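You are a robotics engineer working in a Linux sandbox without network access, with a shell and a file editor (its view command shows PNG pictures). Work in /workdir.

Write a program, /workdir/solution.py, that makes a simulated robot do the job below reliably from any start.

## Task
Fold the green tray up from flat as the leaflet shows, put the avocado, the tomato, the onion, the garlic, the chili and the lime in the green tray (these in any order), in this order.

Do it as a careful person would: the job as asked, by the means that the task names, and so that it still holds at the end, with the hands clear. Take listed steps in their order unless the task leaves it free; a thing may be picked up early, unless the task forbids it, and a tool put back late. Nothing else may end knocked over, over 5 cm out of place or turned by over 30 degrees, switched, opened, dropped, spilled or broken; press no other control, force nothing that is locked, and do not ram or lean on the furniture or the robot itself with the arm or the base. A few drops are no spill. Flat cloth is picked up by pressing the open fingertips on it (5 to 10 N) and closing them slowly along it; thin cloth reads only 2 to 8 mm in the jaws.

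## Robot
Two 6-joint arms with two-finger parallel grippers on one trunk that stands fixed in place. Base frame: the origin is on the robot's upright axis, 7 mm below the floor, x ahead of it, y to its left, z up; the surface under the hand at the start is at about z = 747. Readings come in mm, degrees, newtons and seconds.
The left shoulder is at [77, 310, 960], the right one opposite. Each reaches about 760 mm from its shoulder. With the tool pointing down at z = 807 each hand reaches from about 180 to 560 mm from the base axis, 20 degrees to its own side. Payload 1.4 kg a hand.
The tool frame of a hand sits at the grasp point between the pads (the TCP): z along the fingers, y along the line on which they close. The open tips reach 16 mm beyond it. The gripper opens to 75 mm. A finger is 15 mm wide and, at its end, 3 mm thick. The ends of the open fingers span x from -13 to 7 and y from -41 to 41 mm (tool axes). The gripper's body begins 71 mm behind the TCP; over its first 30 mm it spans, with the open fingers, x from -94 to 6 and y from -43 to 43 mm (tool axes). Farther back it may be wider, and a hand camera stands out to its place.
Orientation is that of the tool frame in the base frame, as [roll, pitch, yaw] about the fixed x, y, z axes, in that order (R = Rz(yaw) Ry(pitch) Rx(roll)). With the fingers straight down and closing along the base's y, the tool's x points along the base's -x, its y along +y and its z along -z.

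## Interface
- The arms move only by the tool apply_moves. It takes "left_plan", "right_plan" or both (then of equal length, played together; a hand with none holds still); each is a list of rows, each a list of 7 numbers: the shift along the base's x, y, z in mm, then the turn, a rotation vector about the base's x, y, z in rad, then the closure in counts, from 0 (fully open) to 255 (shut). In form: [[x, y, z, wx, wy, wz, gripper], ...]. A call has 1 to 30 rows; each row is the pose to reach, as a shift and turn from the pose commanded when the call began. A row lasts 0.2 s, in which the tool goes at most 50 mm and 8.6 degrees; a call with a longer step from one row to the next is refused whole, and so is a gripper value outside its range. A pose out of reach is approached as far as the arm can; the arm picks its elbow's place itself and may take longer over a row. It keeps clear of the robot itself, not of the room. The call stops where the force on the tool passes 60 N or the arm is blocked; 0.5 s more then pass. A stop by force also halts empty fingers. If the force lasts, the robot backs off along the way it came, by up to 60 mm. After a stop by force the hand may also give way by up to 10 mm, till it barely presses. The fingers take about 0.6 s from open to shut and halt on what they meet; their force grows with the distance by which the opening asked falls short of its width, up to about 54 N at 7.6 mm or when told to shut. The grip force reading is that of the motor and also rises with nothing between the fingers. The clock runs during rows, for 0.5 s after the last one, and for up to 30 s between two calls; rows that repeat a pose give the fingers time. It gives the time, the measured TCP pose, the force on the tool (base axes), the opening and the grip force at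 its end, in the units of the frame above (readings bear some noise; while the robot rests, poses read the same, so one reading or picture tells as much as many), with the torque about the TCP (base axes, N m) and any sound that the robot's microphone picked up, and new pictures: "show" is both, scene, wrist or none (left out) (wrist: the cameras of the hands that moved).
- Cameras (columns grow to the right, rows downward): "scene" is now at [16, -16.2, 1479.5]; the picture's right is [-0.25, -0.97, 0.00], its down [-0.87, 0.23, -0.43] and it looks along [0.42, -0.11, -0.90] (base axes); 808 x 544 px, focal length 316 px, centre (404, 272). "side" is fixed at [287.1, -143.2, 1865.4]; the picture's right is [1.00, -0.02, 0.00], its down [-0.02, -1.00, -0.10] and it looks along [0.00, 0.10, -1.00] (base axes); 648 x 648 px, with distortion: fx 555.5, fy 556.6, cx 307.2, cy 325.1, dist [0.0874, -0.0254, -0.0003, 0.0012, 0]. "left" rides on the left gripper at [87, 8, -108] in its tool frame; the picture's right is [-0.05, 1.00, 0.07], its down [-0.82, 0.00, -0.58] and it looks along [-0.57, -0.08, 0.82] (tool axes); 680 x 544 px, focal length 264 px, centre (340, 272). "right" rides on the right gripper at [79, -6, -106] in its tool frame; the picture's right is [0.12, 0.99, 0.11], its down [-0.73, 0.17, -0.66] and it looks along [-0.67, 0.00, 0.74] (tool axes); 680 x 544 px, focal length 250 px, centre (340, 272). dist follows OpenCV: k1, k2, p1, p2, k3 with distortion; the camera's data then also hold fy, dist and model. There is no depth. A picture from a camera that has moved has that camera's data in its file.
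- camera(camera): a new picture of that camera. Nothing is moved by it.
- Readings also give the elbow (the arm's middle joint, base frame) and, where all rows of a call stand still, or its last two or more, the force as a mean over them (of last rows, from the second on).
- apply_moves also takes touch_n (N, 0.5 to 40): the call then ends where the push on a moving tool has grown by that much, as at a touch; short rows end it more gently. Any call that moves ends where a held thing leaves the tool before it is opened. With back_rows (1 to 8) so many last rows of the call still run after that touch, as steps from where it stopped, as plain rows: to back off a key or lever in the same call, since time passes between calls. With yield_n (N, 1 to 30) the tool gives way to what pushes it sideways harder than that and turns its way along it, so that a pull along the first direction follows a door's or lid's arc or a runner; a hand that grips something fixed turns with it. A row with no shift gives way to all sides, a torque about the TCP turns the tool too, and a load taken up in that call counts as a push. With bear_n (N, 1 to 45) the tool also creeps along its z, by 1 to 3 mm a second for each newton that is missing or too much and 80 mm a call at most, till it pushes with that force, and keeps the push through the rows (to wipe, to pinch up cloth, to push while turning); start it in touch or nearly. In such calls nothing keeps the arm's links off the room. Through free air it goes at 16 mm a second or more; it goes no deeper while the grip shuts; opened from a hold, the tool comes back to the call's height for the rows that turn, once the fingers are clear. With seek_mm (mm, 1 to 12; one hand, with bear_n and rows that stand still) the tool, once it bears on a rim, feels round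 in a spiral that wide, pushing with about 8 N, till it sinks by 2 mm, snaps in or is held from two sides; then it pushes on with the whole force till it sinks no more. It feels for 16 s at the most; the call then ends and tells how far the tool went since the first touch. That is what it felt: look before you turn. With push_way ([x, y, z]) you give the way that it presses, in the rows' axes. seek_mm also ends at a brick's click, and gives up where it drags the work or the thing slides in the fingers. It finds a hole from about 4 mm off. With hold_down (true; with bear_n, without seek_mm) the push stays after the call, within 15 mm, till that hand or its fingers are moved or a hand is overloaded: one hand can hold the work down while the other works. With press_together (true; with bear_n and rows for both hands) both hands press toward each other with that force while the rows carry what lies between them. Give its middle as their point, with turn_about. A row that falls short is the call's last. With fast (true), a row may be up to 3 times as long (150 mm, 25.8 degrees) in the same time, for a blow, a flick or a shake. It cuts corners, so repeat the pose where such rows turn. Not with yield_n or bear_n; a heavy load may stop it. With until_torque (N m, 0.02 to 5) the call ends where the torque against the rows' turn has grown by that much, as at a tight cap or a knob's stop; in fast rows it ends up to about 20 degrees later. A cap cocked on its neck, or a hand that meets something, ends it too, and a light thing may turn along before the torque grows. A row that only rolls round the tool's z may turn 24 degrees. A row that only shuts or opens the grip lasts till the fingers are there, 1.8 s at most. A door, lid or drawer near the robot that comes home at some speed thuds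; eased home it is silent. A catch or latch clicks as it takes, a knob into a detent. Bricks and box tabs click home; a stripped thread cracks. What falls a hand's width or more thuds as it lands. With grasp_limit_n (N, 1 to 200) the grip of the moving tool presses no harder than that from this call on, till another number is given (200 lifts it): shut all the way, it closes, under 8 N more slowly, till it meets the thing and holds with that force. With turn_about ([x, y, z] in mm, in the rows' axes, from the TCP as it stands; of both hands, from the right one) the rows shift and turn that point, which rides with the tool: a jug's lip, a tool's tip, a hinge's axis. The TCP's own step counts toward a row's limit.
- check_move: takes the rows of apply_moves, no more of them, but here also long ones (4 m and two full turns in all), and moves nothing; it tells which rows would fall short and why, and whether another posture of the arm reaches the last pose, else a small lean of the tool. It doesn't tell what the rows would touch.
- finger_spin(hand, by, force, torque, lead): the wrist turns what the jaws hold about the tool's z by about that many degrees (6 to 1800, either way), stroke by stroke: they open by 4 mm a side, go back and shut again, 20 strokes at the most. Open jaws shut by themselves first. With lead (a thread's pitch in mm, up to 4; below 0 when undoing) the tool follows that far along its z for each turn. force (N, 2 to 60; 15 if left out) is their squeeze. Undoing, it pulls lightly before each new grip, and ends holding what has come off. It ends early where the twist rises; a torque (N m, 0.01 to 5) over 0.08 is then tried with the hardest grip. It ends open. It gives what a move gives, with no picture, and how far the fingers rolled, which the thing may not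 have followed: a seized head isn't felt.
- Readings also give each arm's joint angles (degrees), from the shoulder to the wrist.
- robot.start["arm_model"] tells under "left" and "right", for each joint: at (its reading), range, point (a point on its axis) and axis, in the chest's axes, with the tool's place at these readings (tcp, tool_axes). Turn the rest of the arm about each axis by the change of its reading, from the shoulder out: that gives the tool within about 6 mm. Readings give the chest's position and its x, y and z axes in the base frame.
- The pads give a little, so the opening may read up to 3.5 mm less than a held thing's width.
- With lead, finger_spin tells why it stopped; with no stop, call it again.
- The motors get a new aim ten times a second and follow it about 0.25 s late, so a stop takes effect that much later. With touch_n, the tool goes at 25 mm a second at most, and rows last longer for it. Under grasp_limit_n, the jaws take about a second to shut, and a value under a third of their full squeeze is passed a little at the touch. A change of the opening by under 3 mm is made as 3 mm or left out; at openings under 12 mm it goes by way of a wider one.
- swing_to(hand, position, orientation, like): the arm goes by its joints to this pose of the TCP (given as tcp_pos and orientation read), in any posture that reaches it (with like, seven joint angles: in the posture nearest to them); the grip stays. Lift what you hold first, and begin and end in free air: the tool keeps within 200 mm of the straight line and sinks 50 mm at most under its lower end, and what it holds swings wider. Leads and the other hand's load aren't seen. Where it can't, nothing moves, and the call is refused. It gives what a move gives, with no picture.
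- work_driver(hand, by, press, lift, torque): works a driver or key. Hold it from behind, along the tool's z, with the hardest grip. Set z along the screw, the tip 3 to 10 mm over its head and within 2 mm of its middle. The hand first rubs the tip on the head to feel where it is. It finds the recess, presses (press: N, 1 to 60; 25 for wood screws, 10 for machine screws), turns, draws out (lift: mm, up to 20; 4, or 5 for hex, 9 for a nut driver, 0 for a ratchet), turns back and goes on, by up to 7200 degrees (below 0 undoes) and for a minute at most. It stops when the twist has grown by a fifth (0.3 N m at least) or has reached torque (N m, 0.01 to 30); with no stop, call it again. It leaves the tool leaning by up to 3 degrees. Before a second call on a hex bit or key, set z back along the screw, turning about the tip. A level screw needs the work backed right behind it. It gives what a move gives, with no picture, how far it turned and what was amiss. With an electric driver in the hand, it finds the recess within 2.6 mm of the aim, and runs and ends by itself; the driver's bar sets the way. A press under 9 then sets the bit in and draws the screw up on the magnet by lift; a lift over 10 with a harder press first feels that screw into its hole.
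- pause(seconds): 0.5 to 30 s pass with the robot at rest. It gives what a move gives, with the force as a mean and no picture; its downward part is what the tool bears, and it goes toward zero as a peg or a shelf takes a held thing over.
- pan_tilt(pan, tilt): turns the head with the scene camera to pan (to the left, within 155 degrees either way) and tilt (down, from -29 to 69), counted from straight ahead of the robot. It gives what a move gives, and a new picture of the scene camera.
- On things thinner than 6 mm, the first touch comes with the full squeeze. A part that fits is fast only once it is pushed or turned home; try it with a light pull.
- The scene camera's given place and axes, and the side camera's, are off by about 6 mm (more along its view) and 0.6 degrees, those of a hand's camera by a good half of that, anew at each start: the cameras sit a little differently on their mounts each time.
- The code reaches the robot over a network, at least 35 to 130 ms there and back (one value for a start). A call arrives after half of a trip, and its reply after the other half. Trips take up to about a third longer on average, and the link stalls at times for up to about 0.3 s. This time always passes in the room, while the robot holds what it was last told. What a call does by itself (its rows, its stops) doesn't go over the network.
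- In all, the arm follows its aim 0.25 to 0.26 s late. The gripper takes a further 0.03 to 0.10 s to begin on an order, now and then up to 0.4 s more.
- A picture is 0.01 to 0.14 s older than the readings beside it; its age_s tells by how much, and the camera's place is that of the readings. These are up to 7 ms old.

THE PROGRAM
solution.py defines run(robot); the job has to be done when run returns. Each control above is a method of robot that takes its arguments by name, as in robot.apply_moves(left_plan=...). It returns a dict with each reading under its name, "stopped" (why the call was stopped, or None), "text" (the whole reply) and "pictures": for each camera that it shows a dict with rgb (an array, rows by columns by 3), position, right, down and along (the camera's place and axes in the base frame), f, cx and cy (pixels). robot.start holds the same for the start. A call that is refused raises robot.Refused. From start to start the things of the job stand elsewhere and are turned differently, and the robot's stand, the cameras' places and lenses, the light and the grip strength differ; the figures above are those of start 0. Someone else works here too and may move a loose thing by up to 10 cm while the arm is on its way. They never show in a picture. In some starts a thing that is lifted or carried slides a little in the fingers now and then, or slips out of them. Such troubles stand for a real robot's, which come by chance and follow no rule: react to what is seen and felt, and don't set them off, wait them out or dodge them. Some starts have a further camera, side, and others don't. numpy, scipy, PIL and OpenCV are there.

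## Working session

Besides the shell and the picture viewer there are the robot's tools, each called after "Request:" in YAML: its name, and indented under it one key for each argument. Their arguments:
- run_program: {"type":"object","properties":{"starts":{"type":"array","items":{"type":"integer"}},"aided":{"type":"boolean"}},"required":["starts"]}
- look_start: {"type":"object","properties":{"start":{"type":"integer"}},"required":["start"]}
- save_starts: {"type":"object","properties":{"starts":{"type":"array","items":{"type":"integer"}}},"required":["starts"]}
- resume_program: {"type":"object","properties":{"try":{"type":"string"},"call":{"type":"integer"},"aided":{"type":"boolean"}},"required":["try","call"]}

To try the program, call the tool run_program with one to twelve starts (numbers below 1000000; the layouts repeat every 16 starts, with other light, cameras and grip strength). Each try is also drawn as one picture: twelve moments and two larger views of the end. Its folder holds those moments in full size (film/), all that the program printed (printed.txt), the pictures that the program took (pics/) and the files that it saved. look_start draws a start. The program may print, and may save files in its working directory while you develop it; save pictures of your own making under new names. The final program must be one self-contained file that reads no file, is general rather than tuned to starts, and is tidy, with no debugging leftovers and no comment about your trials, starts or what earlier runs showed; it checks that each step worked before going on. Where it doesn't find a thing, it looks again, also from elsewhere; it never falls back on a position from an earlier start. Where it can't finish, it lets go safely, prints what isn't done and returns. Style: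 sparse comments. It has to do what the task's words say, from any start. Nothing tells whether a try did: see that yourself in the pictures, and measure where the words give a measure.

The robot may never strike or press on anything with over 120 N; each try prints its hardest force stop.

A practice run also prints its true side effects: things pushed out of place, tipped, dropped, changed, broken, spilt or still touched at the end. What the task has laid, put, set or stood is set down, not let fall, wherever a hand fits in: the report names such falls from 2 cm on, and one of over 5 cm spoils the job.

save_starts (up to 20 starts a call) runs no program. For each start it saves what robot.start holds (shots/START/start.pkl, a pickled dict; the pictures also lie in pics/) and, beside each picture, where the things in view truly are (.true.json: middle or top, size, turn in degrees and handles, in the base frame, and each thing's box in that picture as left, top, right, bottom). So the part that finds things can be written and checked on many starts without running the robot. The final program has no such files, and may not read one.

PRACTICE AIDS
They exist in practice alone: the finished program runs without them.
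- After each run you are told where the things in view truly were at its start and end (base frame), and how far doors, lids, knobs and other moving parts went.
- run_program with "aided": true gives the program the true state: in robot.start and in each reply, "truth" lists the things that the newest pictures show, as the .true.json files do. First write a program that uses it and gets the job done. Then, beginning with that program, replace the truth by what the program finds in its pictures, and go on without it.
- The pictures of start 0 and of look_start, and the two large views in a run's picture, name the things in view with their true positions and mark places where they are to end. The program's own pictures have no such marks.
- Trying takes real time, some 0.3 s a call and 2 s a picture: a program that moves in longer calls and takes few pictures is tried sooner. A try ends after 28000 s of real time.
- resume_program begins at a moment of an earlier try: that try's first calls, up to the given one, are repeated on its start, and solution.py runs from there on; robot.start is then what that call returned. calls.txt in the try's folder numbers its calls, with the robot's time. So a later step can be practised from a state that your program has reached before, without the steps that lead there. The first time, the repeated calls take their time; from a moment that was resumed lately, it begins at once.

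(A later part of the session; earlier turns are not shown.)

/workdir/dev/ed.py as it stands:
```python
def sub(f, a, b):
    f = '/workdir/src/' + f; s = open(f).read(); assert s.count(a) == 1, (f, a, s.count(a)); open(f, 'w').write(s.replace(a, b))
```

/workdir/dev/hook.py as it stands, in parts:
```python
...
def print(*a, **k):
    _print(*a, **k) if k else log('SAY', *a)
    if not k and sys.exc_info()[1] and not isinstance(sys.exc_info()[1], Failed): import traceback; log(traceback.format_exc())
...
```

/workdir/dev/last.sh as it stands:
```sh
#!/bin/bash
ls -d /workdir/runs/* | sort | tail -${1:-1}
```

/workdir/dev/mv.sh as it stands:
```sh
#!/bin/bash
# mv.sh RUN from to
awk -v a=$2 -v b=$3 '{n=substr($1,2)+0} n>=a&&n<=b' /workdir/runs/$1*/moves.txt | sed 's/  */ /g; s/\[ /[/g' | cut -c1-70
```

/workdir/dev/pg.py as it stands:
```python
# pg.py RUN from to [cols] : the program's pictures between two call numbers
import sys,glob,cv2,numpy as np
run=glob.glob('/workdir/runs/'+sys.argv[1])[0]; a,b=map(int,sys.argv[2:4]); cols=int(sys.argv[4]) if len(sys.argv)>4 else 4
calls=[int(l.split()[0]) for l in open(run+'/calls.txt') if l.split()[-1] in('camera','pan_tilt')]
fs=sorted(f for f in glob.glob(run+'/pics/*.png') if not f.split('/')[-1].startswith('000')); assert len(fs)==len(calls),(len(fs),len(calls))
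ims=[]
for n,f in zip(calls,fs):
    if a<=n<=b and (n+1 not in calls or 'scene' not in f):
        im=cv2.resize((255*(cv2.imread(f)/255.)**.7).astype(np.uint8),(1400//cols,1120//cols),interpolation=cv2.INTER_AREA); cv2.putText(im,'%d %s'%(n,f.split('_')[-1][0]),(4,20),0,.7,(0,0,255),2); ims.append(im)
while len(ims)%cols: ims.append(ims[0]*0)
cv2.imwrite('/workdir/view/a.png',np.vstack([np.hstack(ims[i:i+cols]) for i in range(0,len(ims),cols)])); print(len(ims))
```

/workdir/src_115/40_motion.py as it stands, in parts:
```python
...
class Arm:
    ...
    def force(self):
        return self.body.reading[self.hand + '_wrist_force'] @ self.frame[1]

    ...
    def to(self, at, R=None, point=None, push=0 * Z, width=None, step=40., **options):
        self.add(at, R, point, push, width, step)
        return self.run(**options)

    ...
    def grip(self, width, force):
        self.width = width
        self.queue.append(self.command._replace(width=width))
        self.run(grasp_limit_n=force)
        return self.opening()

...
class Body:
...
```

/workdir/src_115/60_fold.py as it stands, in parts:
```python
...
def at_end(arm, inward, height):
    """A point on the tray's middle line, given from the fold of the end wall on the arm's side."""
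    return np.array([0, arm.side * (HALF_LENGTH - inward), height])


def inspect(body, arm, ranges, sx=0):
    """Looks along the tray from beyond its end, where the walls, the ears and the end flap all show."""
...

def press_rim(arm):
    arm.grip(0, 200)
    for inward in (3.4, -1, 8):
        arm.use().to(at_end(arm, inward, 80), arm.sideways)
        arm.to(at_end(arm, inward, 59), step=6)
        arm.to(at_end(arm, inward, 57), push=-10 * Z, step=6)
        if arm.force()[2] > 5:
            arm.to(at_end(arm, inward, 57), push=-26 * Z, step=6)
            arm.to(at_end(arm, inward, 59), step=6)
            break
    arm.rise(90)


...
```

View /workdir/runs/115_start150/film.png

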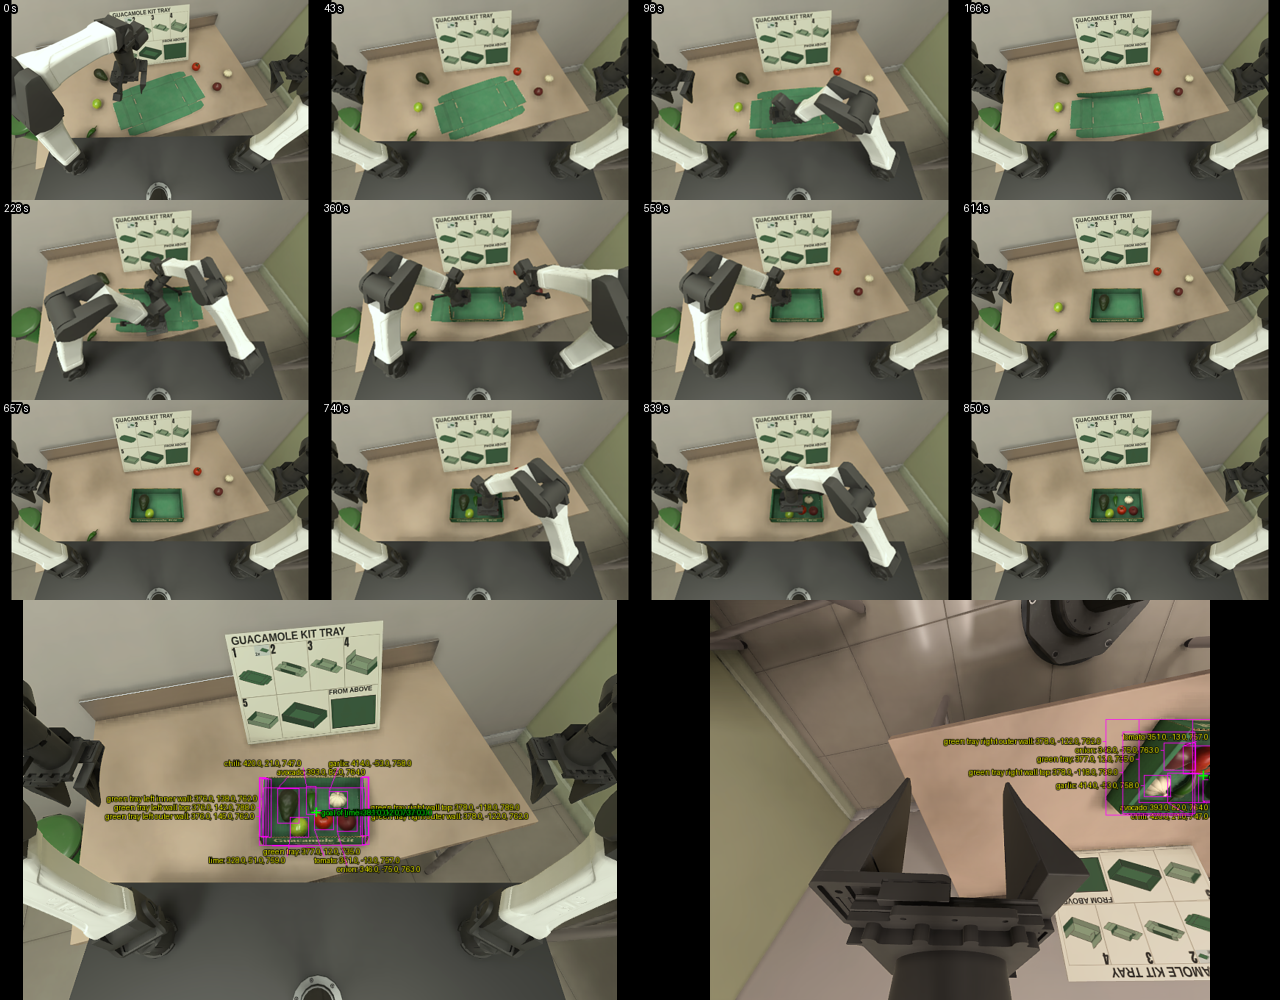

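```bash
cd /workdir && sed -n 262,331p runs/115_start150/calls.txt | awk '{printf "%s:%s%s ", $1,$2,substr($4,1,1)}'; echo; python3 dev/pg.py 115_start150 285 329 3
```

```text
262:461.6a 263:462.9a 264:466.4a 265:467.2a 266:468.2a 267:469.3a 268:472.3a 269:472.4c 270:473.2a 271:474.2a 272:475.6a 273:476.6a 274:477.7a 275:479.1a 276:479.8a 277:480.6a 278:481.6a 279:481.6c 280:485.5a 281:486.9a 282:489.9a 283:490.7a 284:490.7c 285:492.0a 286:493.2a 287:494.3a 288:496.1a 289:499.1a 290:499.1c 291:502.4a 292:509.0a 293:512.8a 294:514.0a 295:515.0a 296:516.1a 297:517.1a 298:518.6a 299:520.2a 300:521.2a 301:522.0a 302:522.9a 303:524.7a 304:527.9a 305:529.2a 306:532.3a 307:533.1a 308:534.1a 309:535.2a 310:538.2a 311:538.3c 312:539.1a 313:540.1a 314:541.5a 315:542.4a 316:543.2a 317:544.6a 318:545.5a 319:546.3a 320:547.6a 321:548.6a 322:549.4a 323:550.1a 324:551.2a 325:551.3c 326:552.3a 327:555.3a 328:559.1a 329:560.5a 330:563.6a 331:564.6p 
3
```

View /workdir/view/a.png

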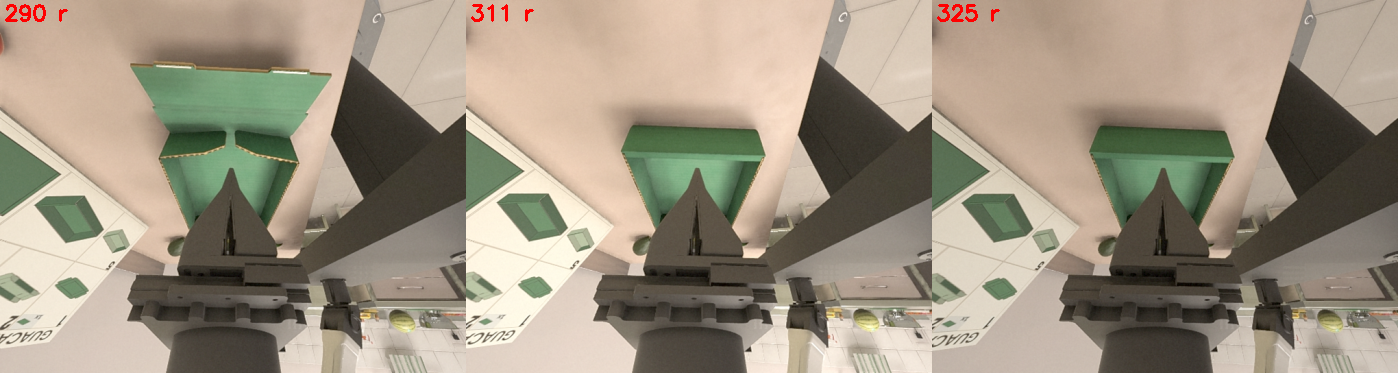

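```bash
cd /workdir && cat > solution.py <<'E'
import numpy as np
def show(r, tag):
    t = {x['name']: x for x in r.get('truth', [])}
    print(tag, np.round(r['right_tcp_pos'],1).tolist(), r['right_wrist_force'], r['right_moment'], [(n[11:], x.get('now'), x['centre']) for n, x in t.items() if 'right wall top' in n or 'right inner' in n], [l for l in r['text'].splitlines() if l.startswith('heard')])
def run(robot):
    show(robot.start, 'start')
    r = robot.apply_moves(right_plan=[[0,0,0,0,0,0,255]], show='wrist'); show(r, 0)
    for i in range(6):
        r = robot.apply_moves(right_plan=[[0,0,-2,0,0,0,255]], show='wrist'); show(r, i + 1)
E
```

```text
(no output)
```

Request:
resume_program:
  try: "115_start150"
  call: 315
  aided: true

```text
start 150: the program ran to its end; ended at 548 s after 7 calls; force stops 0; side effects: kit tray is still touched; kit tray right inner is still touched; kit tray right roll is still touched; picture: runs/116_start150/film.png
truly, at the start (base frame, mm): green tray middle [393.0, -8.0, 735.0], turned -68.0 degrees; avocado middle [553.0, 333.0, 761.0], turned -124.0 degrees; green tray inside top [397.0, -6.0, 737.0], turned -68.0 degrees; tomato middle [610.0, -233.0, 754.0], turned -93.0 degrees; onion middle [467.0, -336.0, 760.0], turned 80.0 degrees; garlic middle [562.0, -420.0, 755.0], turned -166.0 degrees; chili middle [215.0, 333.0, 744.0], turned -28.0 degrees; lime middle [367.0, 326.0, 756.0], turned 6.0 degrees; green tray left outer wall middle [333.0, 140.0, 735.0], turned to 0.0 degrees (shut 90.0, open 0.0); green tray left wall top middle [322.0, 168.0, 735.0], turned to 0.0 degrees (shut 90.0, open 0.0); green tray left front ear middle [226.0, 107.0, 735.0], turned to 0.0 degrees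 (shut 90.0, open 0.0); green tray left inner wall middle [311.0, 195.0, 735.0], turned to 0.0 degrees (shut 90.0, open 0.0); green tray left back ear middle [433.0, 191.0, 735.0], turned to 0.0 degrees (shut 90.0, open 0.0); green tray front wall middle [288.0, -50.0, 735.0], turned to 0.0 degrees (shut 90.0, open 0.0); green tray back wall middle [498.0, 35.0, 735.0], turned to 0.0 degrees (shut 90.0, open 0.0); green tray right front ear middle [353.0, -207.0, 735.0], turned to 0.0 degrees (shut 90.0, open 0.0)
truly, at the end (base frame, mm): green tray middle [380.0, 9.0, 735.0], turned -90.0 degrees; avocado middle [553.0, 333.0, 761.0], turned -124.0 degrees; green tray inside top [384.0, 9.0, 737.0], turned -90.0 degrees; tomato middle [610.0, -233.0, 754.0], turned -93.0 degrees; onion middle [467.0, -336.0, 760.0], turned 80.0 degrees; garlic middle [562.0, -420.0, 755.0], turned -166.0 degrees; chili middle [215.0, 333.0, 744.0], turned -28.0 degrees; lime middle [367.0, 326.0, 756.0], turned 6.0 degrees; green tray right wall top middle [380.0, -121.0, 789.0], turned to 88.8 degrees (shut 90.0, open 0.0); green tray left inner wall middle [380.0, 135.0, 762.0], turned to 88.8 degrees (shut 90.0, open 0.0); green tray right inner wall middle [380.0, -117.0, 762.0], turned to 90.4 degrees (shut 90.0, open 0.0); green tray right outer wall middle [380.0, -125.0, 762.0], turned to 89.5 degrees (shut 90.0, open 0.0); green tray left outer wall middle [380.0, 142.0, 762.0], turned to 89.5 degrees (shut 90.0, open 0.0); green tray left wall top middle [380.0, 139.0, 788.0], turned to 90.4 degrees (shut 90.0, open 0.0); green tray right back ear middle [428.0, -121.0, 761.0], turned to 89.7 degrees (shut 90.0, open 0.0); green tray left front ear middle [333.0, 139.0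, 761.0], turned to 89.7 degrees (shut 90.0, open 0.0)
truly, parts that move: green tray left outer wall turns from 90 (shut) to 0 (open) degrees: 0 at the start, 0 to 92.1 on the way, 89.5 at the end; green tray left wall top turns from 90 (shut) to 0 (open) degrees: 0 at the start, 0 to 98.6 on the way, 90.4 at the end; green tray left front ear turns from 90 (shut) to 0 (open) degrees: 0 at the start, -8.9 to 153.4 on the way, 89.7 at the end; green tray left inner wall turns from 90 (shut) to 0 (open) degrees: 0 at the start, 0 to 109.9 on the way, 88.8 at the end; green tray left back ear turns from 90 (shut) to 0 (open) degrees: 0 at the start, -24.3 to 156.6 on the way, 89.7 at the end; green tray front wall turns from 90 (shut) to 0 (open) degrees: 0 at the start, 0 to 139 on the way, 87.2 at the end; green tray back wall turns from 90 (shut) to 0 (open) degrees: 0 at the start, 0 to 145 on the way, 87.8 at the end; green tray right front ear turns from 90 (shut) to 0 (open) degrees: 0 at the start, -1 to 153.8 on the way, 89.7 at the end
start [379.2, -100.9, 807.8] [-1.3, -0.7, 2.0] [-0.03, 0.0, 0.02] [('right wall top', 80.2, [380.0, -121.0, 789.0]), ('right inner wall', 98.9, [380.0, -117.0, 763.0])] []
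0 [379.2, -100.9, 807.9] [-0.9, -0.2, 3.9] [-0.03, 0.0, -0.03] [('right wall top', 80.2, [380.0, -121.0, 789.0]), ('right inner wall', 98.9, [380.0, -117.0, 763.0])] []
1 [379.3, -101.2, 807.3] [-0.6, -0.4, 5.6] [0.0, 0.03, 0.01] [('right wall top', 80.2, [380.0, -121.0, 789.0]), ('right inner wall', 98.9, [380.0, -117.0, 763.0])] []
2 [379.6, -100.9, 805.3] [-1.1, 0.0, 6.4] [-0.09, 0.03, 0.01] [('right wall top', 80.4, [380.0, -121.0, 789.0]), ('right inner wall', 98.8, [380.0, -117.0, 763.0])] []
3 [379.9, -100.8, 804.9] [-2.1, -0.5, 9.8] [-0.01, 0.02, -0.05] [('right wall top', 80.4, [380.0, -121.0, 789.0]), ('right inner wall', 98.8, [380.0, -117.0, 763.0])] []
4 [381.4, -100.6, 804.4] [0.3, 1.5, 13.1] [-0.06, 0.08, -0.01] [('right wall top', 83.0, [380.0, -121.0, 789.0]), ('right inner wall', 96.2, [380.0, -117.0, 763.0])] []
5 [382.1, -101.0, 803.5] [-0.8, 0.8, 15.3] [-0.09, 0.12, -0.05] [('right wall top', 86.6, [380.0, -121.0, 789.0]), ('right inner wall', 92.6, [380.0, -117.0, 763.0])] []
6 [382.1, -100.9, 802.6] [-1.1, 1.2, 17.6] [-0.13, 0.11, 0.0] [('right wall top', 88.8, [380.0, -121.0, 789.0]), ('right inner wall', 90.4, [380.0, -117.0, 762.0])] []
```

```bash
cd /workdir && cat src/*.py > solution.py; for r in runs/114_*; do echo -n "$(basename $r): "; grep press_rim $r/moves.txt | sed 's/  */ /g; s/\[ /[/g' | awk '{ if ($0 ~ / (5[0-9]|4[0-9])\] w/) printf "%s %s%s,%s,%s %s | ", $1,$3,$4,$5,$6,$NF}'; echo; done
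```

```text
114_start113: #283 l[-1,130,59] 1] | #284 l[-2,130,57] 12] | #285 l[-2,129,57] 27] | #286 l[0,130,58] -1] | #324 r[2,-127,58] 11] | #325 r[-1,-128,57] 27] | #326 r[0,-130,58] -1] | 
114_start114: #275 l[0,129,59] 1] | #276 l[0,128,58] 14] | #277 l[-1,129,57] 28] | #278 l[-1,130,58] -1] | #316 r[-1,-127,57] 12] | #317 r[-2,-127,57] 26] | #318 r[-1,-130,58] -1] | 
114_start117: #280 l[-2,127,56] 9] | #281 l[0,127,55] 23] | #282 l[-1,130,59] 0] | #322 r[-1,-125,55] 6] | #323 r[1,-125,56] 23] | 
114_start118: #326 l[-4,128,56] 9] | #327 l[-2,128,55] 25] | #328 l[-1,129,58] 0] | #365 r[-1,-130,59] 1] | #366 r[1,-125,55] 8] | #367 r[0,-127,53] 20] | #368 r[0,-130,58] -1] | 
114_start119: #308 l[0,129,59] 14] | #309 l[0,131,58] 28] | #310 l[2,130,59] -1] | #348 r[-3,-127,56] 10] | #349 r[0,-126,56] 24] | #350 r[-1,-128,58] -1] | 
114_start120: #314 l[3,129,58] 11] | #315 l[2,130,57] 26] | #316 l[1,131,58] 0] | #356 r[5,-123,59] 11] | #357 r[3,-124,58] 23] | 
114_start122: #315 l[1,126,58] 10] | #316 l[-1,127,57] 25] | #355 r[2,-126,58] 10] | #356 r[1,-126,58] 24] | 
114_start123: #339 l[0,129,59] 1] | #340 l[1,127,57] 9] | #341 l[-1,127,55] 23] | #342 l[0,129,59] 0] | #383 r[2,-129,58] 12] | #384 r[-1,-131,56] 25] | #385 r[1,-132,59] 0] | 
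114_start124: #303 l[-1,126,57] 10] | #304 l[-1,125,55] 22] | #305 l[0,128,58] -1] | #343 r[0,-125,56] 6] | #344 r[0,-125,54] 20] | 
114_start125: #274 l[-1,127,56] 8] | #275 l[-1,127,56] 26] | #276 l[0,129,58] -1] | #314 r[1,-128,58] 12] | #315 r[-2,-130,57] 27] | #316 r[0,-131,58] -1] | 
114_start126: #273 l[0,129,59] 1] | #274 l[1,128,56] 11] | #275 l[1,127,56] 26] | #276 l[0,130,57] -1] | #317 r[0,-126,57] 11] | #318 r[0,-128,56] 25] | #319 r[-1,-129,57] -1] | 
114_start140: #284 l[-3,127,56] 8] | #285 l[0,127,56] 24] | #286 l[-1,129,59] -1] | #324 r[0,-127,56] 11] | #325 r[0,-127,55] 23] | #326 r[0,-129,58] -1] | 
```

```bash
cd /workdir && python3 - <<'E'
import sys; sys.path.insert(0,'dev')
from ed import sub
sub('60_fold.py', '''def press_rim(arm):
    arm.grip(0, 200)''', '''def press_rim(arm):
    """Feels for the rim and presses it level."""
    arm.grip(0, 200)''')
sub('60_fold.py', '''        arm.to(at_end(arm, inward, 57), push=-10 * Z, step=6)
        if arm.force()[2] > 5:
            arm.to(at_end(arm, inward, 57), push=-26 * Z, step=6)
            arm.to(at_end(arm, inward, 59), step=6)
            break
''', '''        for press in (16, 24, 30, 36):
            arm.to(at_end(arm, inward, 57), push=-press * Z, step=6)
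            felt = arm.force()[2]
            if not press / 2 - 5 < felt < 19:
                break
        arm.to(at_end(arm, inward, 59), step=6)
        if felt > 15:
            break
''')
E
for r in runs/114_*; do echo -n "$(basename $r): "; grep "click" $r/log.txt | awk '{printf "%s(%d) ", $1, NF-2}'; grep press_rim $r/moves.txt | awk '{printf "%s ", $1}' | cut -d' ' -f1,8; done; cat dev/e45.py; cat dev/mk.sh; dev/mv.sh 114_start124 336 346
cat > dev/e46.py <<'E'
SRC,AT='114_start124',339
def run(robot):
    body = Body(robot); arm = body.arms[-1]
    inspect(body, arm, {})
    press_rim(arm); inspect(body, arm, {})
    for off in (12, -12):
        x = body.belief.x.copy(); body.belief.x[1] += off
        press_rim(arm); body.belief.x = x; inspect(body, arm, {})
E
dev/mk.sh dev/e46.py
```

```text
114_start113: #275(2) #315(2) #281 #322
114_start114: #276(2) #316(2) #273 #314
114_start117: #280(2) #313(2) #277 #320
114_start118: #326(2) #366(2) #323 #364
114_start119: #299(2) #339(2) #305 #346
114_start120: #314(2) #356(2) #311 #354
114_start122: #315(2) #355(2) #312 #353
114_start123: #340(2) #383(2) #337 #381
114_start124: #294(2) #334(2) #300 #341
114_start125: #274(2) #305(2) #271 #312
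114_start126: #274(2) #317(2) #271 #315
114_start140: #275(2) #315(2) #281 #322
SRC,AT='100_start108',450
def run(robot):
    body=Body(robot); body.belief.finished=True
    try: pack(body)
    except Failed as e: log('FAILED',e)
    body.let_go()
#!/bin/bash
cat /workdir/src/*.py /workdir/dev/hook.py "$@" > /workdir/solution.py
#336 lock_tabs r [0 -128 9] w40.2 g0 [1 1 -2]
#337 rise r [390 -167 841] w40.2 g0 [0 0 -2]
#338 inspect r [2 -169 111] w0.0 g38 [3 2 0]
#340 press_rim r [2 -169 110] w0.0 g38 [2 0 0]
#341 press_rim r [1 -127 81] w0.0 g39 [-2 -3 0]
#342 press_rim r [1 -128 61] w0.0 g38 [0 0 2]
#343 press_rim r [0 -125 56] w0.0 g38 [2 0 6]
#344 press_rim r [0 -125 54] w0.0 g38 [-1 -1 20]
#345 press_rim r [1 -128 61] w0.0 g38 [-2 -1 0]
#346 rise r [395 -162 828] w0.0 g38 [0 0 -1]
```

Request:
resume_program:
  try: "114_start124"
  call: 339
  aided: true

```text
start 124: the program ran to its end; ended at 667 s after 41 calls; force stops 0; side effects: kit tray is still touched; picture: runs/117_start124/film.png
truly, at the start (base frame, mm): green tray middle [407.0, -23.0, 739.0], turned -117.0 degrees; avocado middle [616.0, 276.0, 762.0], turned 5.0 degrees; green tray inside top [410.0, -25.0, 740.0], turned -117.0 degrees; tomato middle [511.0, -301.0, 759.0], turned -95.0 degrees; onion middle [229.0, -385.0, 764.0], turned -151.0 degrees; garlic middle [401.0, -374.0, 759.0], turned -16.0 degrees; chili middle [698.0, 406.0, 747.0], turned -62.0 degrees; lime middle [447.0, 395.0, 759.0], turned -55.0 degrees; green tray right outer wall middle [334.0, -166.0, 739.0], turned to 0.0 degrees (shut 90.0, open 0.0); green tray right wall top middle [320.0, -192.0, 739.0], turned to 0.0 degrees (shut 90.0, open 0.0); green tray right front ear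 middle [230.0, -123.0, 739.0], turned to 0.0 degrees (shut 90.0, open 0.0); green tray right inner wall middle [307.0, -218.0, 739.0], turned to 0.0 degrees (shut 90.0, open 0.0); green tray front wall middle [306.0, 28.0, 739.0], turned to 0.0 degrees (shut 90.0, open 0.0); green tray right back ear middle [429.0, -225.0, 739.0], turned to 0.0 degrees (shut 90.0, open 0.0); green tray back wall middle [507.0, -75.0, 739.0], turned to 0.0 degrees (shut 90.0, open 0.0); green tray left outer wall middle [480.0, 119.0, 739.0], turned to 0.0 degrees (shut 90.0, open 0.0)
truly, at the end (base frame, mm): green tray middle [395.0, -35.0, 739.0], turned -90.0 degrees; avocado middle [616.0, 276.0, 762.0], turned 5.0 degrees; green tray inside top [399.0, -35.0, 740.0], turned -90.0 degrees; tomato middle [511.0, -301.0, 759.0], turned -95.0 degrees; onion middle [229.0, -385.0, 764.0], turned -151.0 degrees; garlic middle [401.0, -374.0, 759.0], turned -16.0 degrees; chili middle [698.0, 406.0, 747.0], turned -62.0 degrees; lime middle [447.0, 395.0, 759.0], turned -55.0 degrees; green tray left inner wall middle [394.0, 91.0, 765.0], turned to 84.5 degrees (shut 90.0, open 0.0); green tray left outer wall middle [394.0, 98.0, 765.0], turned to 89.5 degrees (shut 90.0, open 0.0); green tray left wall top middle [394.0, 95.0, 792.0], turned to 94.7 degrees (shut 90.0, open 0.0); green tray left front ear middle [347.0, 95.0, 764.0], turned to 89.7 degrees (shut 90.0, open 0.0); green tray left back ear middle [442.0, 95.0, 764.0], turned to 89.7 degrees (shut 90.0, open 0.0); green tray right wall top middle [396.0, -165.0, 792.0], turned to 89.0 degrees (shut 90.0, open 0.0); green tray right outer wall middle [396.0, -169.0, 765.0], turned to 89.5 degrees (shut 90.0, open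 0.0); green tray right inner wall middle [396.0, -162.0, 766.0], turned to 90.2 degrees (shut 90.0, open 0.0)
truly, parts that move: green tray right outer wall turns from 90 (shut) to 0 (open) degrees: 0 at the start, 0 to 90.5 on the way, 89.5 at the end; green tray right wall top turns from 90 (shut) to 0 (open) degrees: 0 at the start, 0 to 98.4 on the way, 89 at the end; green tray right front ear turns from 90 (shut) to 0 (open) degrees: 0 at the start, -11.5 to 153.6 on the way, 89.7 at the end; green tray right inner wall turns from 90 (shut) to 0 (open) degrees: 0 at the start, 0 to 110.8 on the way, 90.2 at the end; green tray front wall turns from 90 (shut) to 0 (open) degrees: 0 at the start, 0 to 140.2 on the way, 87.1 at the end; green tray right back ear turns from 90 (shut) to 0 (open) degrees: 0 at the start, -21.6 to 157.5 on the way, 89.7 at the end; green tray back wall turns from 90 (shut) to 0 (open) degrees: 0 at the start, 0 to 144 on the way, 87.8 at the end; green tray left outer wall turns from 90 (shut) to 0 (open) degrees: 0 at the start, 0 to 91.9 on the way, 89.5 at the end
```

```bash
cd /workdir && cat src/*.py > solution.py; r=$(dev/last.sh); cat $r/log.txt; dev/mv.sh $(basename $r) 339 420 | grep press_rim | sed 's/press_rim r//; s/w0.0 g3[0-9]//' | tr '\n' ';'
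```

```text
#341 run r ok Lt90(95) Rt90(80) Ri90(99) T[393 -36 739   0] tip[   2 -169  111] w0 F[-2 -1  0]
#352 run r ok Lt90(95) Rt90(89) Ri90(90) T[393 -36 739   0] tip[   1 -167  113] w0 F[3 1 0]
#369 run r ok Lt90(95) T[392 -36 739   0] tip[   0 -170  111] w0 F[ 2  1 -1]
#380 run r ok Lt90(95) T[393 -35 739   0] tip[   0 -169  111] w0 F[3 1 0]
#342  [2 -168 111]  [-1 -1 -1];#343  [2 -129 81]  [1 1 -1];#344  [1 -129 61]  [0 0 0];#345  [0 -127 55]  [0 -1 12];#346  [-1 -126 55]  [-1 -1 16];#347  [1 -125 55]  [1 -1 24];#348  [1 -128 60]  [2 1 -1];#353  [1 -167 113]  [2 0 0];#354  [3 -129 83]  [-1 0 0];#355  [0 -129 62]  [-1 -1 0];#356  [-3 -120 49]  [-1 0 0];#357  [1 -128 59]  [-2 -1 0];#358  [0 -131 81]  [1 0 -1];#359  [1 -131 61]  [0 0 1];#360  [-4 -125 49]  [3 2 -1];#361  [1 -131 60]  [4 2 0];#362  [-1 -123 80]  [-1 -1 -1];#363  [0 -124 61]  [-3 -1 1];#364  [-2 -116 50]  [0 -1 0];#365  [-1 -123 59]  [1 1 -1];#370  [0 -171 111]  [2 1 -1];#371  [-2 -128 83]  [-1 -2 1];#372  [0 -127 61]  [-1 -1 1];#373  [0 -123 55]  [0 2 12];#374  [-2 -123 54]  [-2 -1 18];#375  [-1 -123 54]  [-1 -1 23];#376  [1 -128 60]  [0 0 -1];
```

```bash
cd /workdir && cat src/*.py > solution.py && grep -c "pickle\|open(" solution.py; rm -rf src_115; cp -r src src_118
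```

```text
0
```

Request:
run_program:
  starts: [151,152,154,155,160,161,163,164,165,166,169,172]

```text
start 151: the program ran to its end; ended at 874 s after 496 calls; force stops 0; side effects: none; picture: runs/118_start151/film.png
truly, at the start (base frame, mm): green tray middle [497.0, -57.0, 742.0], turned -93.0 degrees; avocado middle [633.0, 425.0, 768.0], turned -23.0 degrees; green tray inside top [501.0, -58.0, 743.0], turned -93.0 degrees; tomato middle [533.0, -403.0, 761.0], turned -107.0 degrees; onion middle [358.0, -442.0, 767.0], turned -68.0 degrees; garlic middle [367.0, -357.0, 762.0], turned -166.0 degrees; chili middle [453.0, 284.0, 751.0], turned 117.0 degrees; lime middle [572.0, 285.0, 763.0], turned 24.0 degrees; green tray right front ear middle [376.0, -220.0, 742.0], turned to 0.0 degrees (shut 90.0, open 0.0); green tray front wall middle [384.0, -51.0, 742.0], turned to 0.0 degrees (shut 90.0, open 0.0); green tray right outer wall middle [488.0, -217.0, 742.0], turned to 0.0 degrees (shut 90.0, open 0.0); green tray right wall top middle [486.0, -247.0, 742.0], turned to 0.0 degrees (shut 90.0, open 0.0); green tray right inner wall middle [484.0, -276.0, 742.0], turned to 0.0 degrees (shut 90.0, open 0.0); green tray left front ear middle [395.0, 118.0, 742.0], turned to 0.0 degrees (shut 90.0, open 0.0); green tray right back ear middle [599.0, -233.0, 742.0], turned to 0.0 degrees (shut 90.0, open 0.0); green tray left inner wall middle [510.0, 161.0, 742.0], turned to 0.0 degrees (shut 90.0, open 0.0)
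truly, at the end (base frame, mm): green tray middle [370.0, -52.0, 742.0], turned -88.0 degrees; avocado middle [336.0, 18.0, 771.0], turned -81.0 degrees; green tray inside top [374.0, -52.0, 743.0], turned -88.0 degrees; tomato middle [332.0, -123.0, 764.0], turned -84.0 degrees; onion middle [410.0, -120.0, 770.0], turned -51.0 degrees; garlic middle [332.0, -60.0, 765.0], turned -124.0 degrees; chili middle [400.0, 32.0, 754.0], turned 61.0 degrees; lime middle [401.0, -42.0, 766.0], turned -3.0 degrees; green tray right wall top middle [375.0, -182.0, 795.0], turned to 90.1 degrees (shut 90.0, open 0.0); green tray right front ear middle [328.0, -184.0, 767.0], turned to 89.7 degrees (shut 90.0, open 0.0); green tray right outer wall middle [375.0, -186.0, 768.0], turned to 89.5 degrees (shut 90.0, open 0.0); green tray right inner wall middle [375.0, -179.0, 768.0], turned to 89.1 degrees (shut 90.0, open 0.0); green tray right back ear middle [423.0, -180.0, 767.0], turned to 89.7 degrees (shut 90.0, open 0.0); green tray left wall top middle [365.0, 78.0, 795.0], turned to 89.5 degrees (shut 90.0, open 0.0); green tray left front ear middle [317.0, 76.0, 767.0], turned to 89.7 degrees (shut 90.0, open 0.0); green tray left outer wall middle [364.0, 81.0, 768.0], turned to 89.5 degrees (shut 90.0, open 0.0)
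truly, parts that move: green tray right front ear turns from 90 (shut) to 0 (open) degrees: 0 at the start, -13.3 to 155.4 on the way, 89.7 at the end; green tray front wall turns from 90 (shut) to 0 (open) degrees: 0 at the start, -0.2 to 141 on the way, 89.3 at the end; green tray right outer wall turns from 90 (shut) to 0 (open) degrees: 0 at the start, 0 to 90.5 on the way, 89.5 at the end; green tray right wall top turns from 90 (shut) to 0 (open) degrees: 0 at the start, 0 to 98.9 on the way, 90.1 at the end; green tray right inner wall turns from 90 (shut) to 0 (open) degrees: 0 at the start, 0 to 110.5 on the way, 89.1 at the end; green tray left front ear turns from 90 (shut) to 0 (open) degrees: 0 at the start, -13.3 to 153.4 on the way, 89.7 at the end; green tray right back ear turns from 90 (shut) to 0 (open) degrees: 0 at the start, -24.9 to 157.5 on the way, 89.7 at the end; green tray left inner wall turns from 90 (shut) to 0 (open) degrees: 0 at the start, 0 to 109.7 on the way, 89.7 at the end
The tray is folded and packed.

start 152: the program ran to its end; ended at 896 s after 498 calls; force stops 0; side effects: none; picture: runs/118_start152/film.png
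truly, at the start (base frame, mm): green tray middle [345.0, 58.0, 749.0], turned -78.0 degrees; avocado middle [688.0, 188.0, 776.0], turned 128.0 degrees; green tray inside top [349.0, 59.0, 751.0], turned -78.0 degrees; tomato middle [532.0, -367.0, 770.0], turned -120.0 degrees; onion middle [513.0, -198.0, 773.0], turned 95.0 degrees; garlic middle [257.0, -401.0, 769.0], turned 173.0 degrees; chili middle [561.0, 274.0, 759.0], turned -8.0 degrees; lime middle [413.0, 361.0, 769.0], turned 1.0 degrees; green tray left inner wall middle [301.0, 273.0, 749.0], turned to 0.0 degrees (shut 90.0, open 0.0); green tray left wall top middle [307.0, 244.0, 749.0], turned to 0.0 degrees (shut 90.0, open 0.0); green tray left outer wall middle [313.0, 215.0, 749.0], turned to 0.0 degrees (shut 90.0, open 0.0); green tray left front ear middle [201.0, 202.0, 749.0], turned to 0.0 degrees (shut 90.0, open 0.0); green tray left back ear middle [420.0, 247.0, 749.0], turned to 0.0 degrees (shut 90.0, open 0.0); green tray right inner wall middle [389.0, -156.0, 749.0], turned to 0.0 degrees (shut 90.0, open 0.0); green tray right front ear middle [269.0, -130.0, 749.0], turned to 0.0 degrees (shut 90.0, open 0.0); green tray right wall top middle [383.0, -128.0, 749.0], turned to 0.0 degrees (shut 90.0, open 0.0)
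truly, at the end (base frame, mm): green tray middle [370.0, 47.0, 749.0], turned -92.0 degrees; avocado middle [375.0, 74.0, 779.0], turned 175.0 degrees; green tray inside top [374.0, 47.0, 751.0], turned -92.0 degrees; tomato middle [327.0, -19.0, 773.0], turned -104.0 degrees; onion middle [313.0, 54.0, 776.0], turned 81.0 degrees; garlic middle [399.0, -23.0, 772.0], turned -163.0 degrees; chili middle [409.0, 132.0, 762.0], turned -4.0 degrees; lime middle [325.0, 123.0, 772.0], turned -40.0 degrees; green tray left wall top middle [373.0, 177.0, 802.0], turned to 89.7 degrees (shut 90.0, open 0.0); green tray left front ear middle [326.0, 179.0, 775.0], turned to 89.7 degrees (shut 90.0, open 0.0); green tray left outer wall middle [374.0, 181.0, 776.0], turned to 89.5 degrees (shut 90.0, open 0.0); green tray left inner wall middle [373.0, 174.0, 776.0], turned to 89.5 degrees (shut 90.0, open 0.0); green tray left back ear middle [421.0, 176.0, 775.0], turned to 89.7 degrees (shut 90.0, open 0.0); green tray right wall top middle [366.0, -83.0, 802.0], turned to 91.3 degrees (shut 90.0, open 0.0); green tray right outer wall middle [365.0, -86.0, 776.0], turned to 89.5 degrees (shut 90.0, open 0.0); green tray right front ear middle [318.0, -81.0, 775.0], turned to 89.7 degrees (shut 90.0, open 0.0)
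truly, parts that move: green tray left inner wall turns from 90 (shut) to 0 (open) degrees: 0 at the start, 0 to 108.6 on the way, 89.5 at the end; green tray left wall top turns from 90 (shut) to 0 (open) degrees: 0 at the start, 0 to 98.8 on the way, 89.7 at the end; green tray left outer wall turns from 90 (shut) to 0 (open) degrees: 0 at the start, 0 to 92.2 on the way, 89.5 at the end; green tray left front ear turns from 90 (shut) to 0 (open) degrees: 0 at the start, -18.5 to 151.7 on the way, 89.7 at the end; green tray left back ear turns from 90 (shut) to 0 (open) degrees: 0 at the start, -21.2 to 156.9 on the way, 89.7 at the end; green tray right inner wall turns from 90 (shut) to 0 (open) degrees: 0 at the start, 0 to 110.9 on the way, 87.9 at the end; green tray right front ear turns from 90 (shut) to 0 (open) degrees: 0 at the start, -18.5 to 154.5 on the way, 89.7 at the end; green tray right wall top turns from 90 (shut) to 0 (open) degrees: 0 at the start, 0 to 99.4 on the way, 91.3 at the end
The tray is folded and packed.

start 154: the program ran to its end; ended at 1342 s after 706 calls; force stops 0; side effects: none; picture: runs/118_start154/film.png
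truly, at the start (base frame, mm): green tray middle [402.0, 30.0, 750.0], turned 86.0 degrees; avocado middle [606.0, 376.0, 776.0], turned -167.0 degrees; green tray inside top [398.0, 30.0, 751.0], turned 86.0 degrees; tomato middle [584.0, -265.0, 771.0], turned -143.0 degrees; onion middle [479.0, -236.0, 776.0], turned -64.0 degrees; garlic middle [785.0, -288.0, 770.0], turned -114.0 degrees; chili middle [340.0, 423.0, 759.0], turned 67.0 degrees; lime middle [604.0, 471.0, 769.0], turned 18.0 degrees; green tray left inner wall middle [387.0, -189.0, 750.0], turned to 0.0 degrees (shut 90.0, open 0.0); green tray left wall top middle [389.0, -160.0, 750.0], turned to 0.0 degrees (shut 90.0, open 0.0); green tray left back ear middle [279.0, -132.0, 750.0], turned to 0.0 degrees (shut 90.0, open 0.0); green tray right back ear middle [302.0, 206.0, 750.0], turned to 0.0 degrees (shut 90.0, open 0.0); green tray right inner wall middle [417.0, 248.0, 750.0], turned to 0.0 degrees (shut 90.0, open 0.0); green tray left outer wall middle [391.0, -130.0, 750.0], turned to 0.0 degrees (shut 90.0, open 0.0); green tray right wall top middle [415.0, 219.0, 750.0], turned to 0.0 degrees (shut 90.0, open 0.0); green tray right outer wall middle [413.0, 189.0, 750.0], turned to 0.0 degrees (shut 90.0, open 0.0)
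truly, at the end (base frame, mm): green tray middle [391.0, 63.0, 750.0], turned 84.0 degrees; avocado middle [350.0, 135.0, 779.0], turned 106.0 degrees; green tray inside top [388.0, 64.0, 751.0], turned 84.0 degrees; tomato middle [423.0, -8.0, 774.0], turned -123.0 degrees; onion middle [359.0, -27.0, 779.0], turned 13.0 degrees; garlic middle [326.0, 26.0, 773.0], turned -128.0 degrees; chili middle [435.0, 143.0, 762.0], turned -3.0 degrees; lime middle [421.0, 95.0, 772.0], turned -5.0 degrees; green tray right back ear middle [357.0, 197.0, 776.0], turned to 89.7 degrees (shut 90.0, open 0.0); green tray right wall top middle [404.0, 193.0, 803.0], turned to 89.9 degrees (shut 90.0, open 0.0); green tray right outer wall middle [404.0, 196.0, 777.0], turned to 89.5 degrees (shut 90.0, open 0.0); green tray right inner wall middle [404.0, 189.0, 777.0], turned to 89.3 degrees (shut 90.0, open 0.0); green tray right front ear middle [451.0, 188.0, 776.0], turned to 89.7 degrees (shut 90.0, open 0.0); green tray left wall top middle [379.0, -66.0, 803.0], turned to 90.6 degrees (shut 90.0, open 0.0); green tray back wall middle [305.0, 72.0, 777.0], turned to 89.3 degrees (shut 90.0, open 0.0)
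truly, parts that move: green tray left inner wall turns from 90 (shut) to 0 (open) degrees: 0 at the start, 0 to 109.8 on the way, 88.6 at the end; green tray left wall top turns from 90 (shut) to 0 (open) degrees: 0 at the start, 0 to 99.1 on the way, 90.6 at the end; green tray left back ear turns from 90 (shut) to 0 (open) degrees: 0 at the start, -14.5 to 152.5 on the way, 89.7 at the end; green tray right back ear turns from 90 (shut) to 0 (open) degrees: 0 at the start, -14.5 to 154.6 on the way, 89.7 at the end; green tray right inner wall turns from 90 (shut) to 0 (open) degrees: 0 at the start, 0 to 109.8 on the way, 89.3 at the end; green tray left outer wall turns from 90 (shut) to 0 (open) degrees: 0 at the start, 0 to 90.5 on the way, 89.5 at the end; green tray right wall top turns from 90 (shut) to 0 (open) degrees: 0 at the start, 0 to 98.7 on the way, 89.9 at the end; green tray right outer wall turns from 90 (shut) to 0 (open) degrees: 0 at the start, 0 to 92.4 on the way, 89.5 at the end
Looking again: the garlic is no longer in sight.
Looking again: the garlic is no longer in sight.
Looking again: the garlic is no longer in sight.
Looking again: the garlic is no longer in sight.
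Looking again: the garlic is no longer in sight.
Looking again: the garlic is no longer in sight.
Beginning a step anew: the rest was not found or could not be taken.
Looking again: the garlic is no longer in sight.
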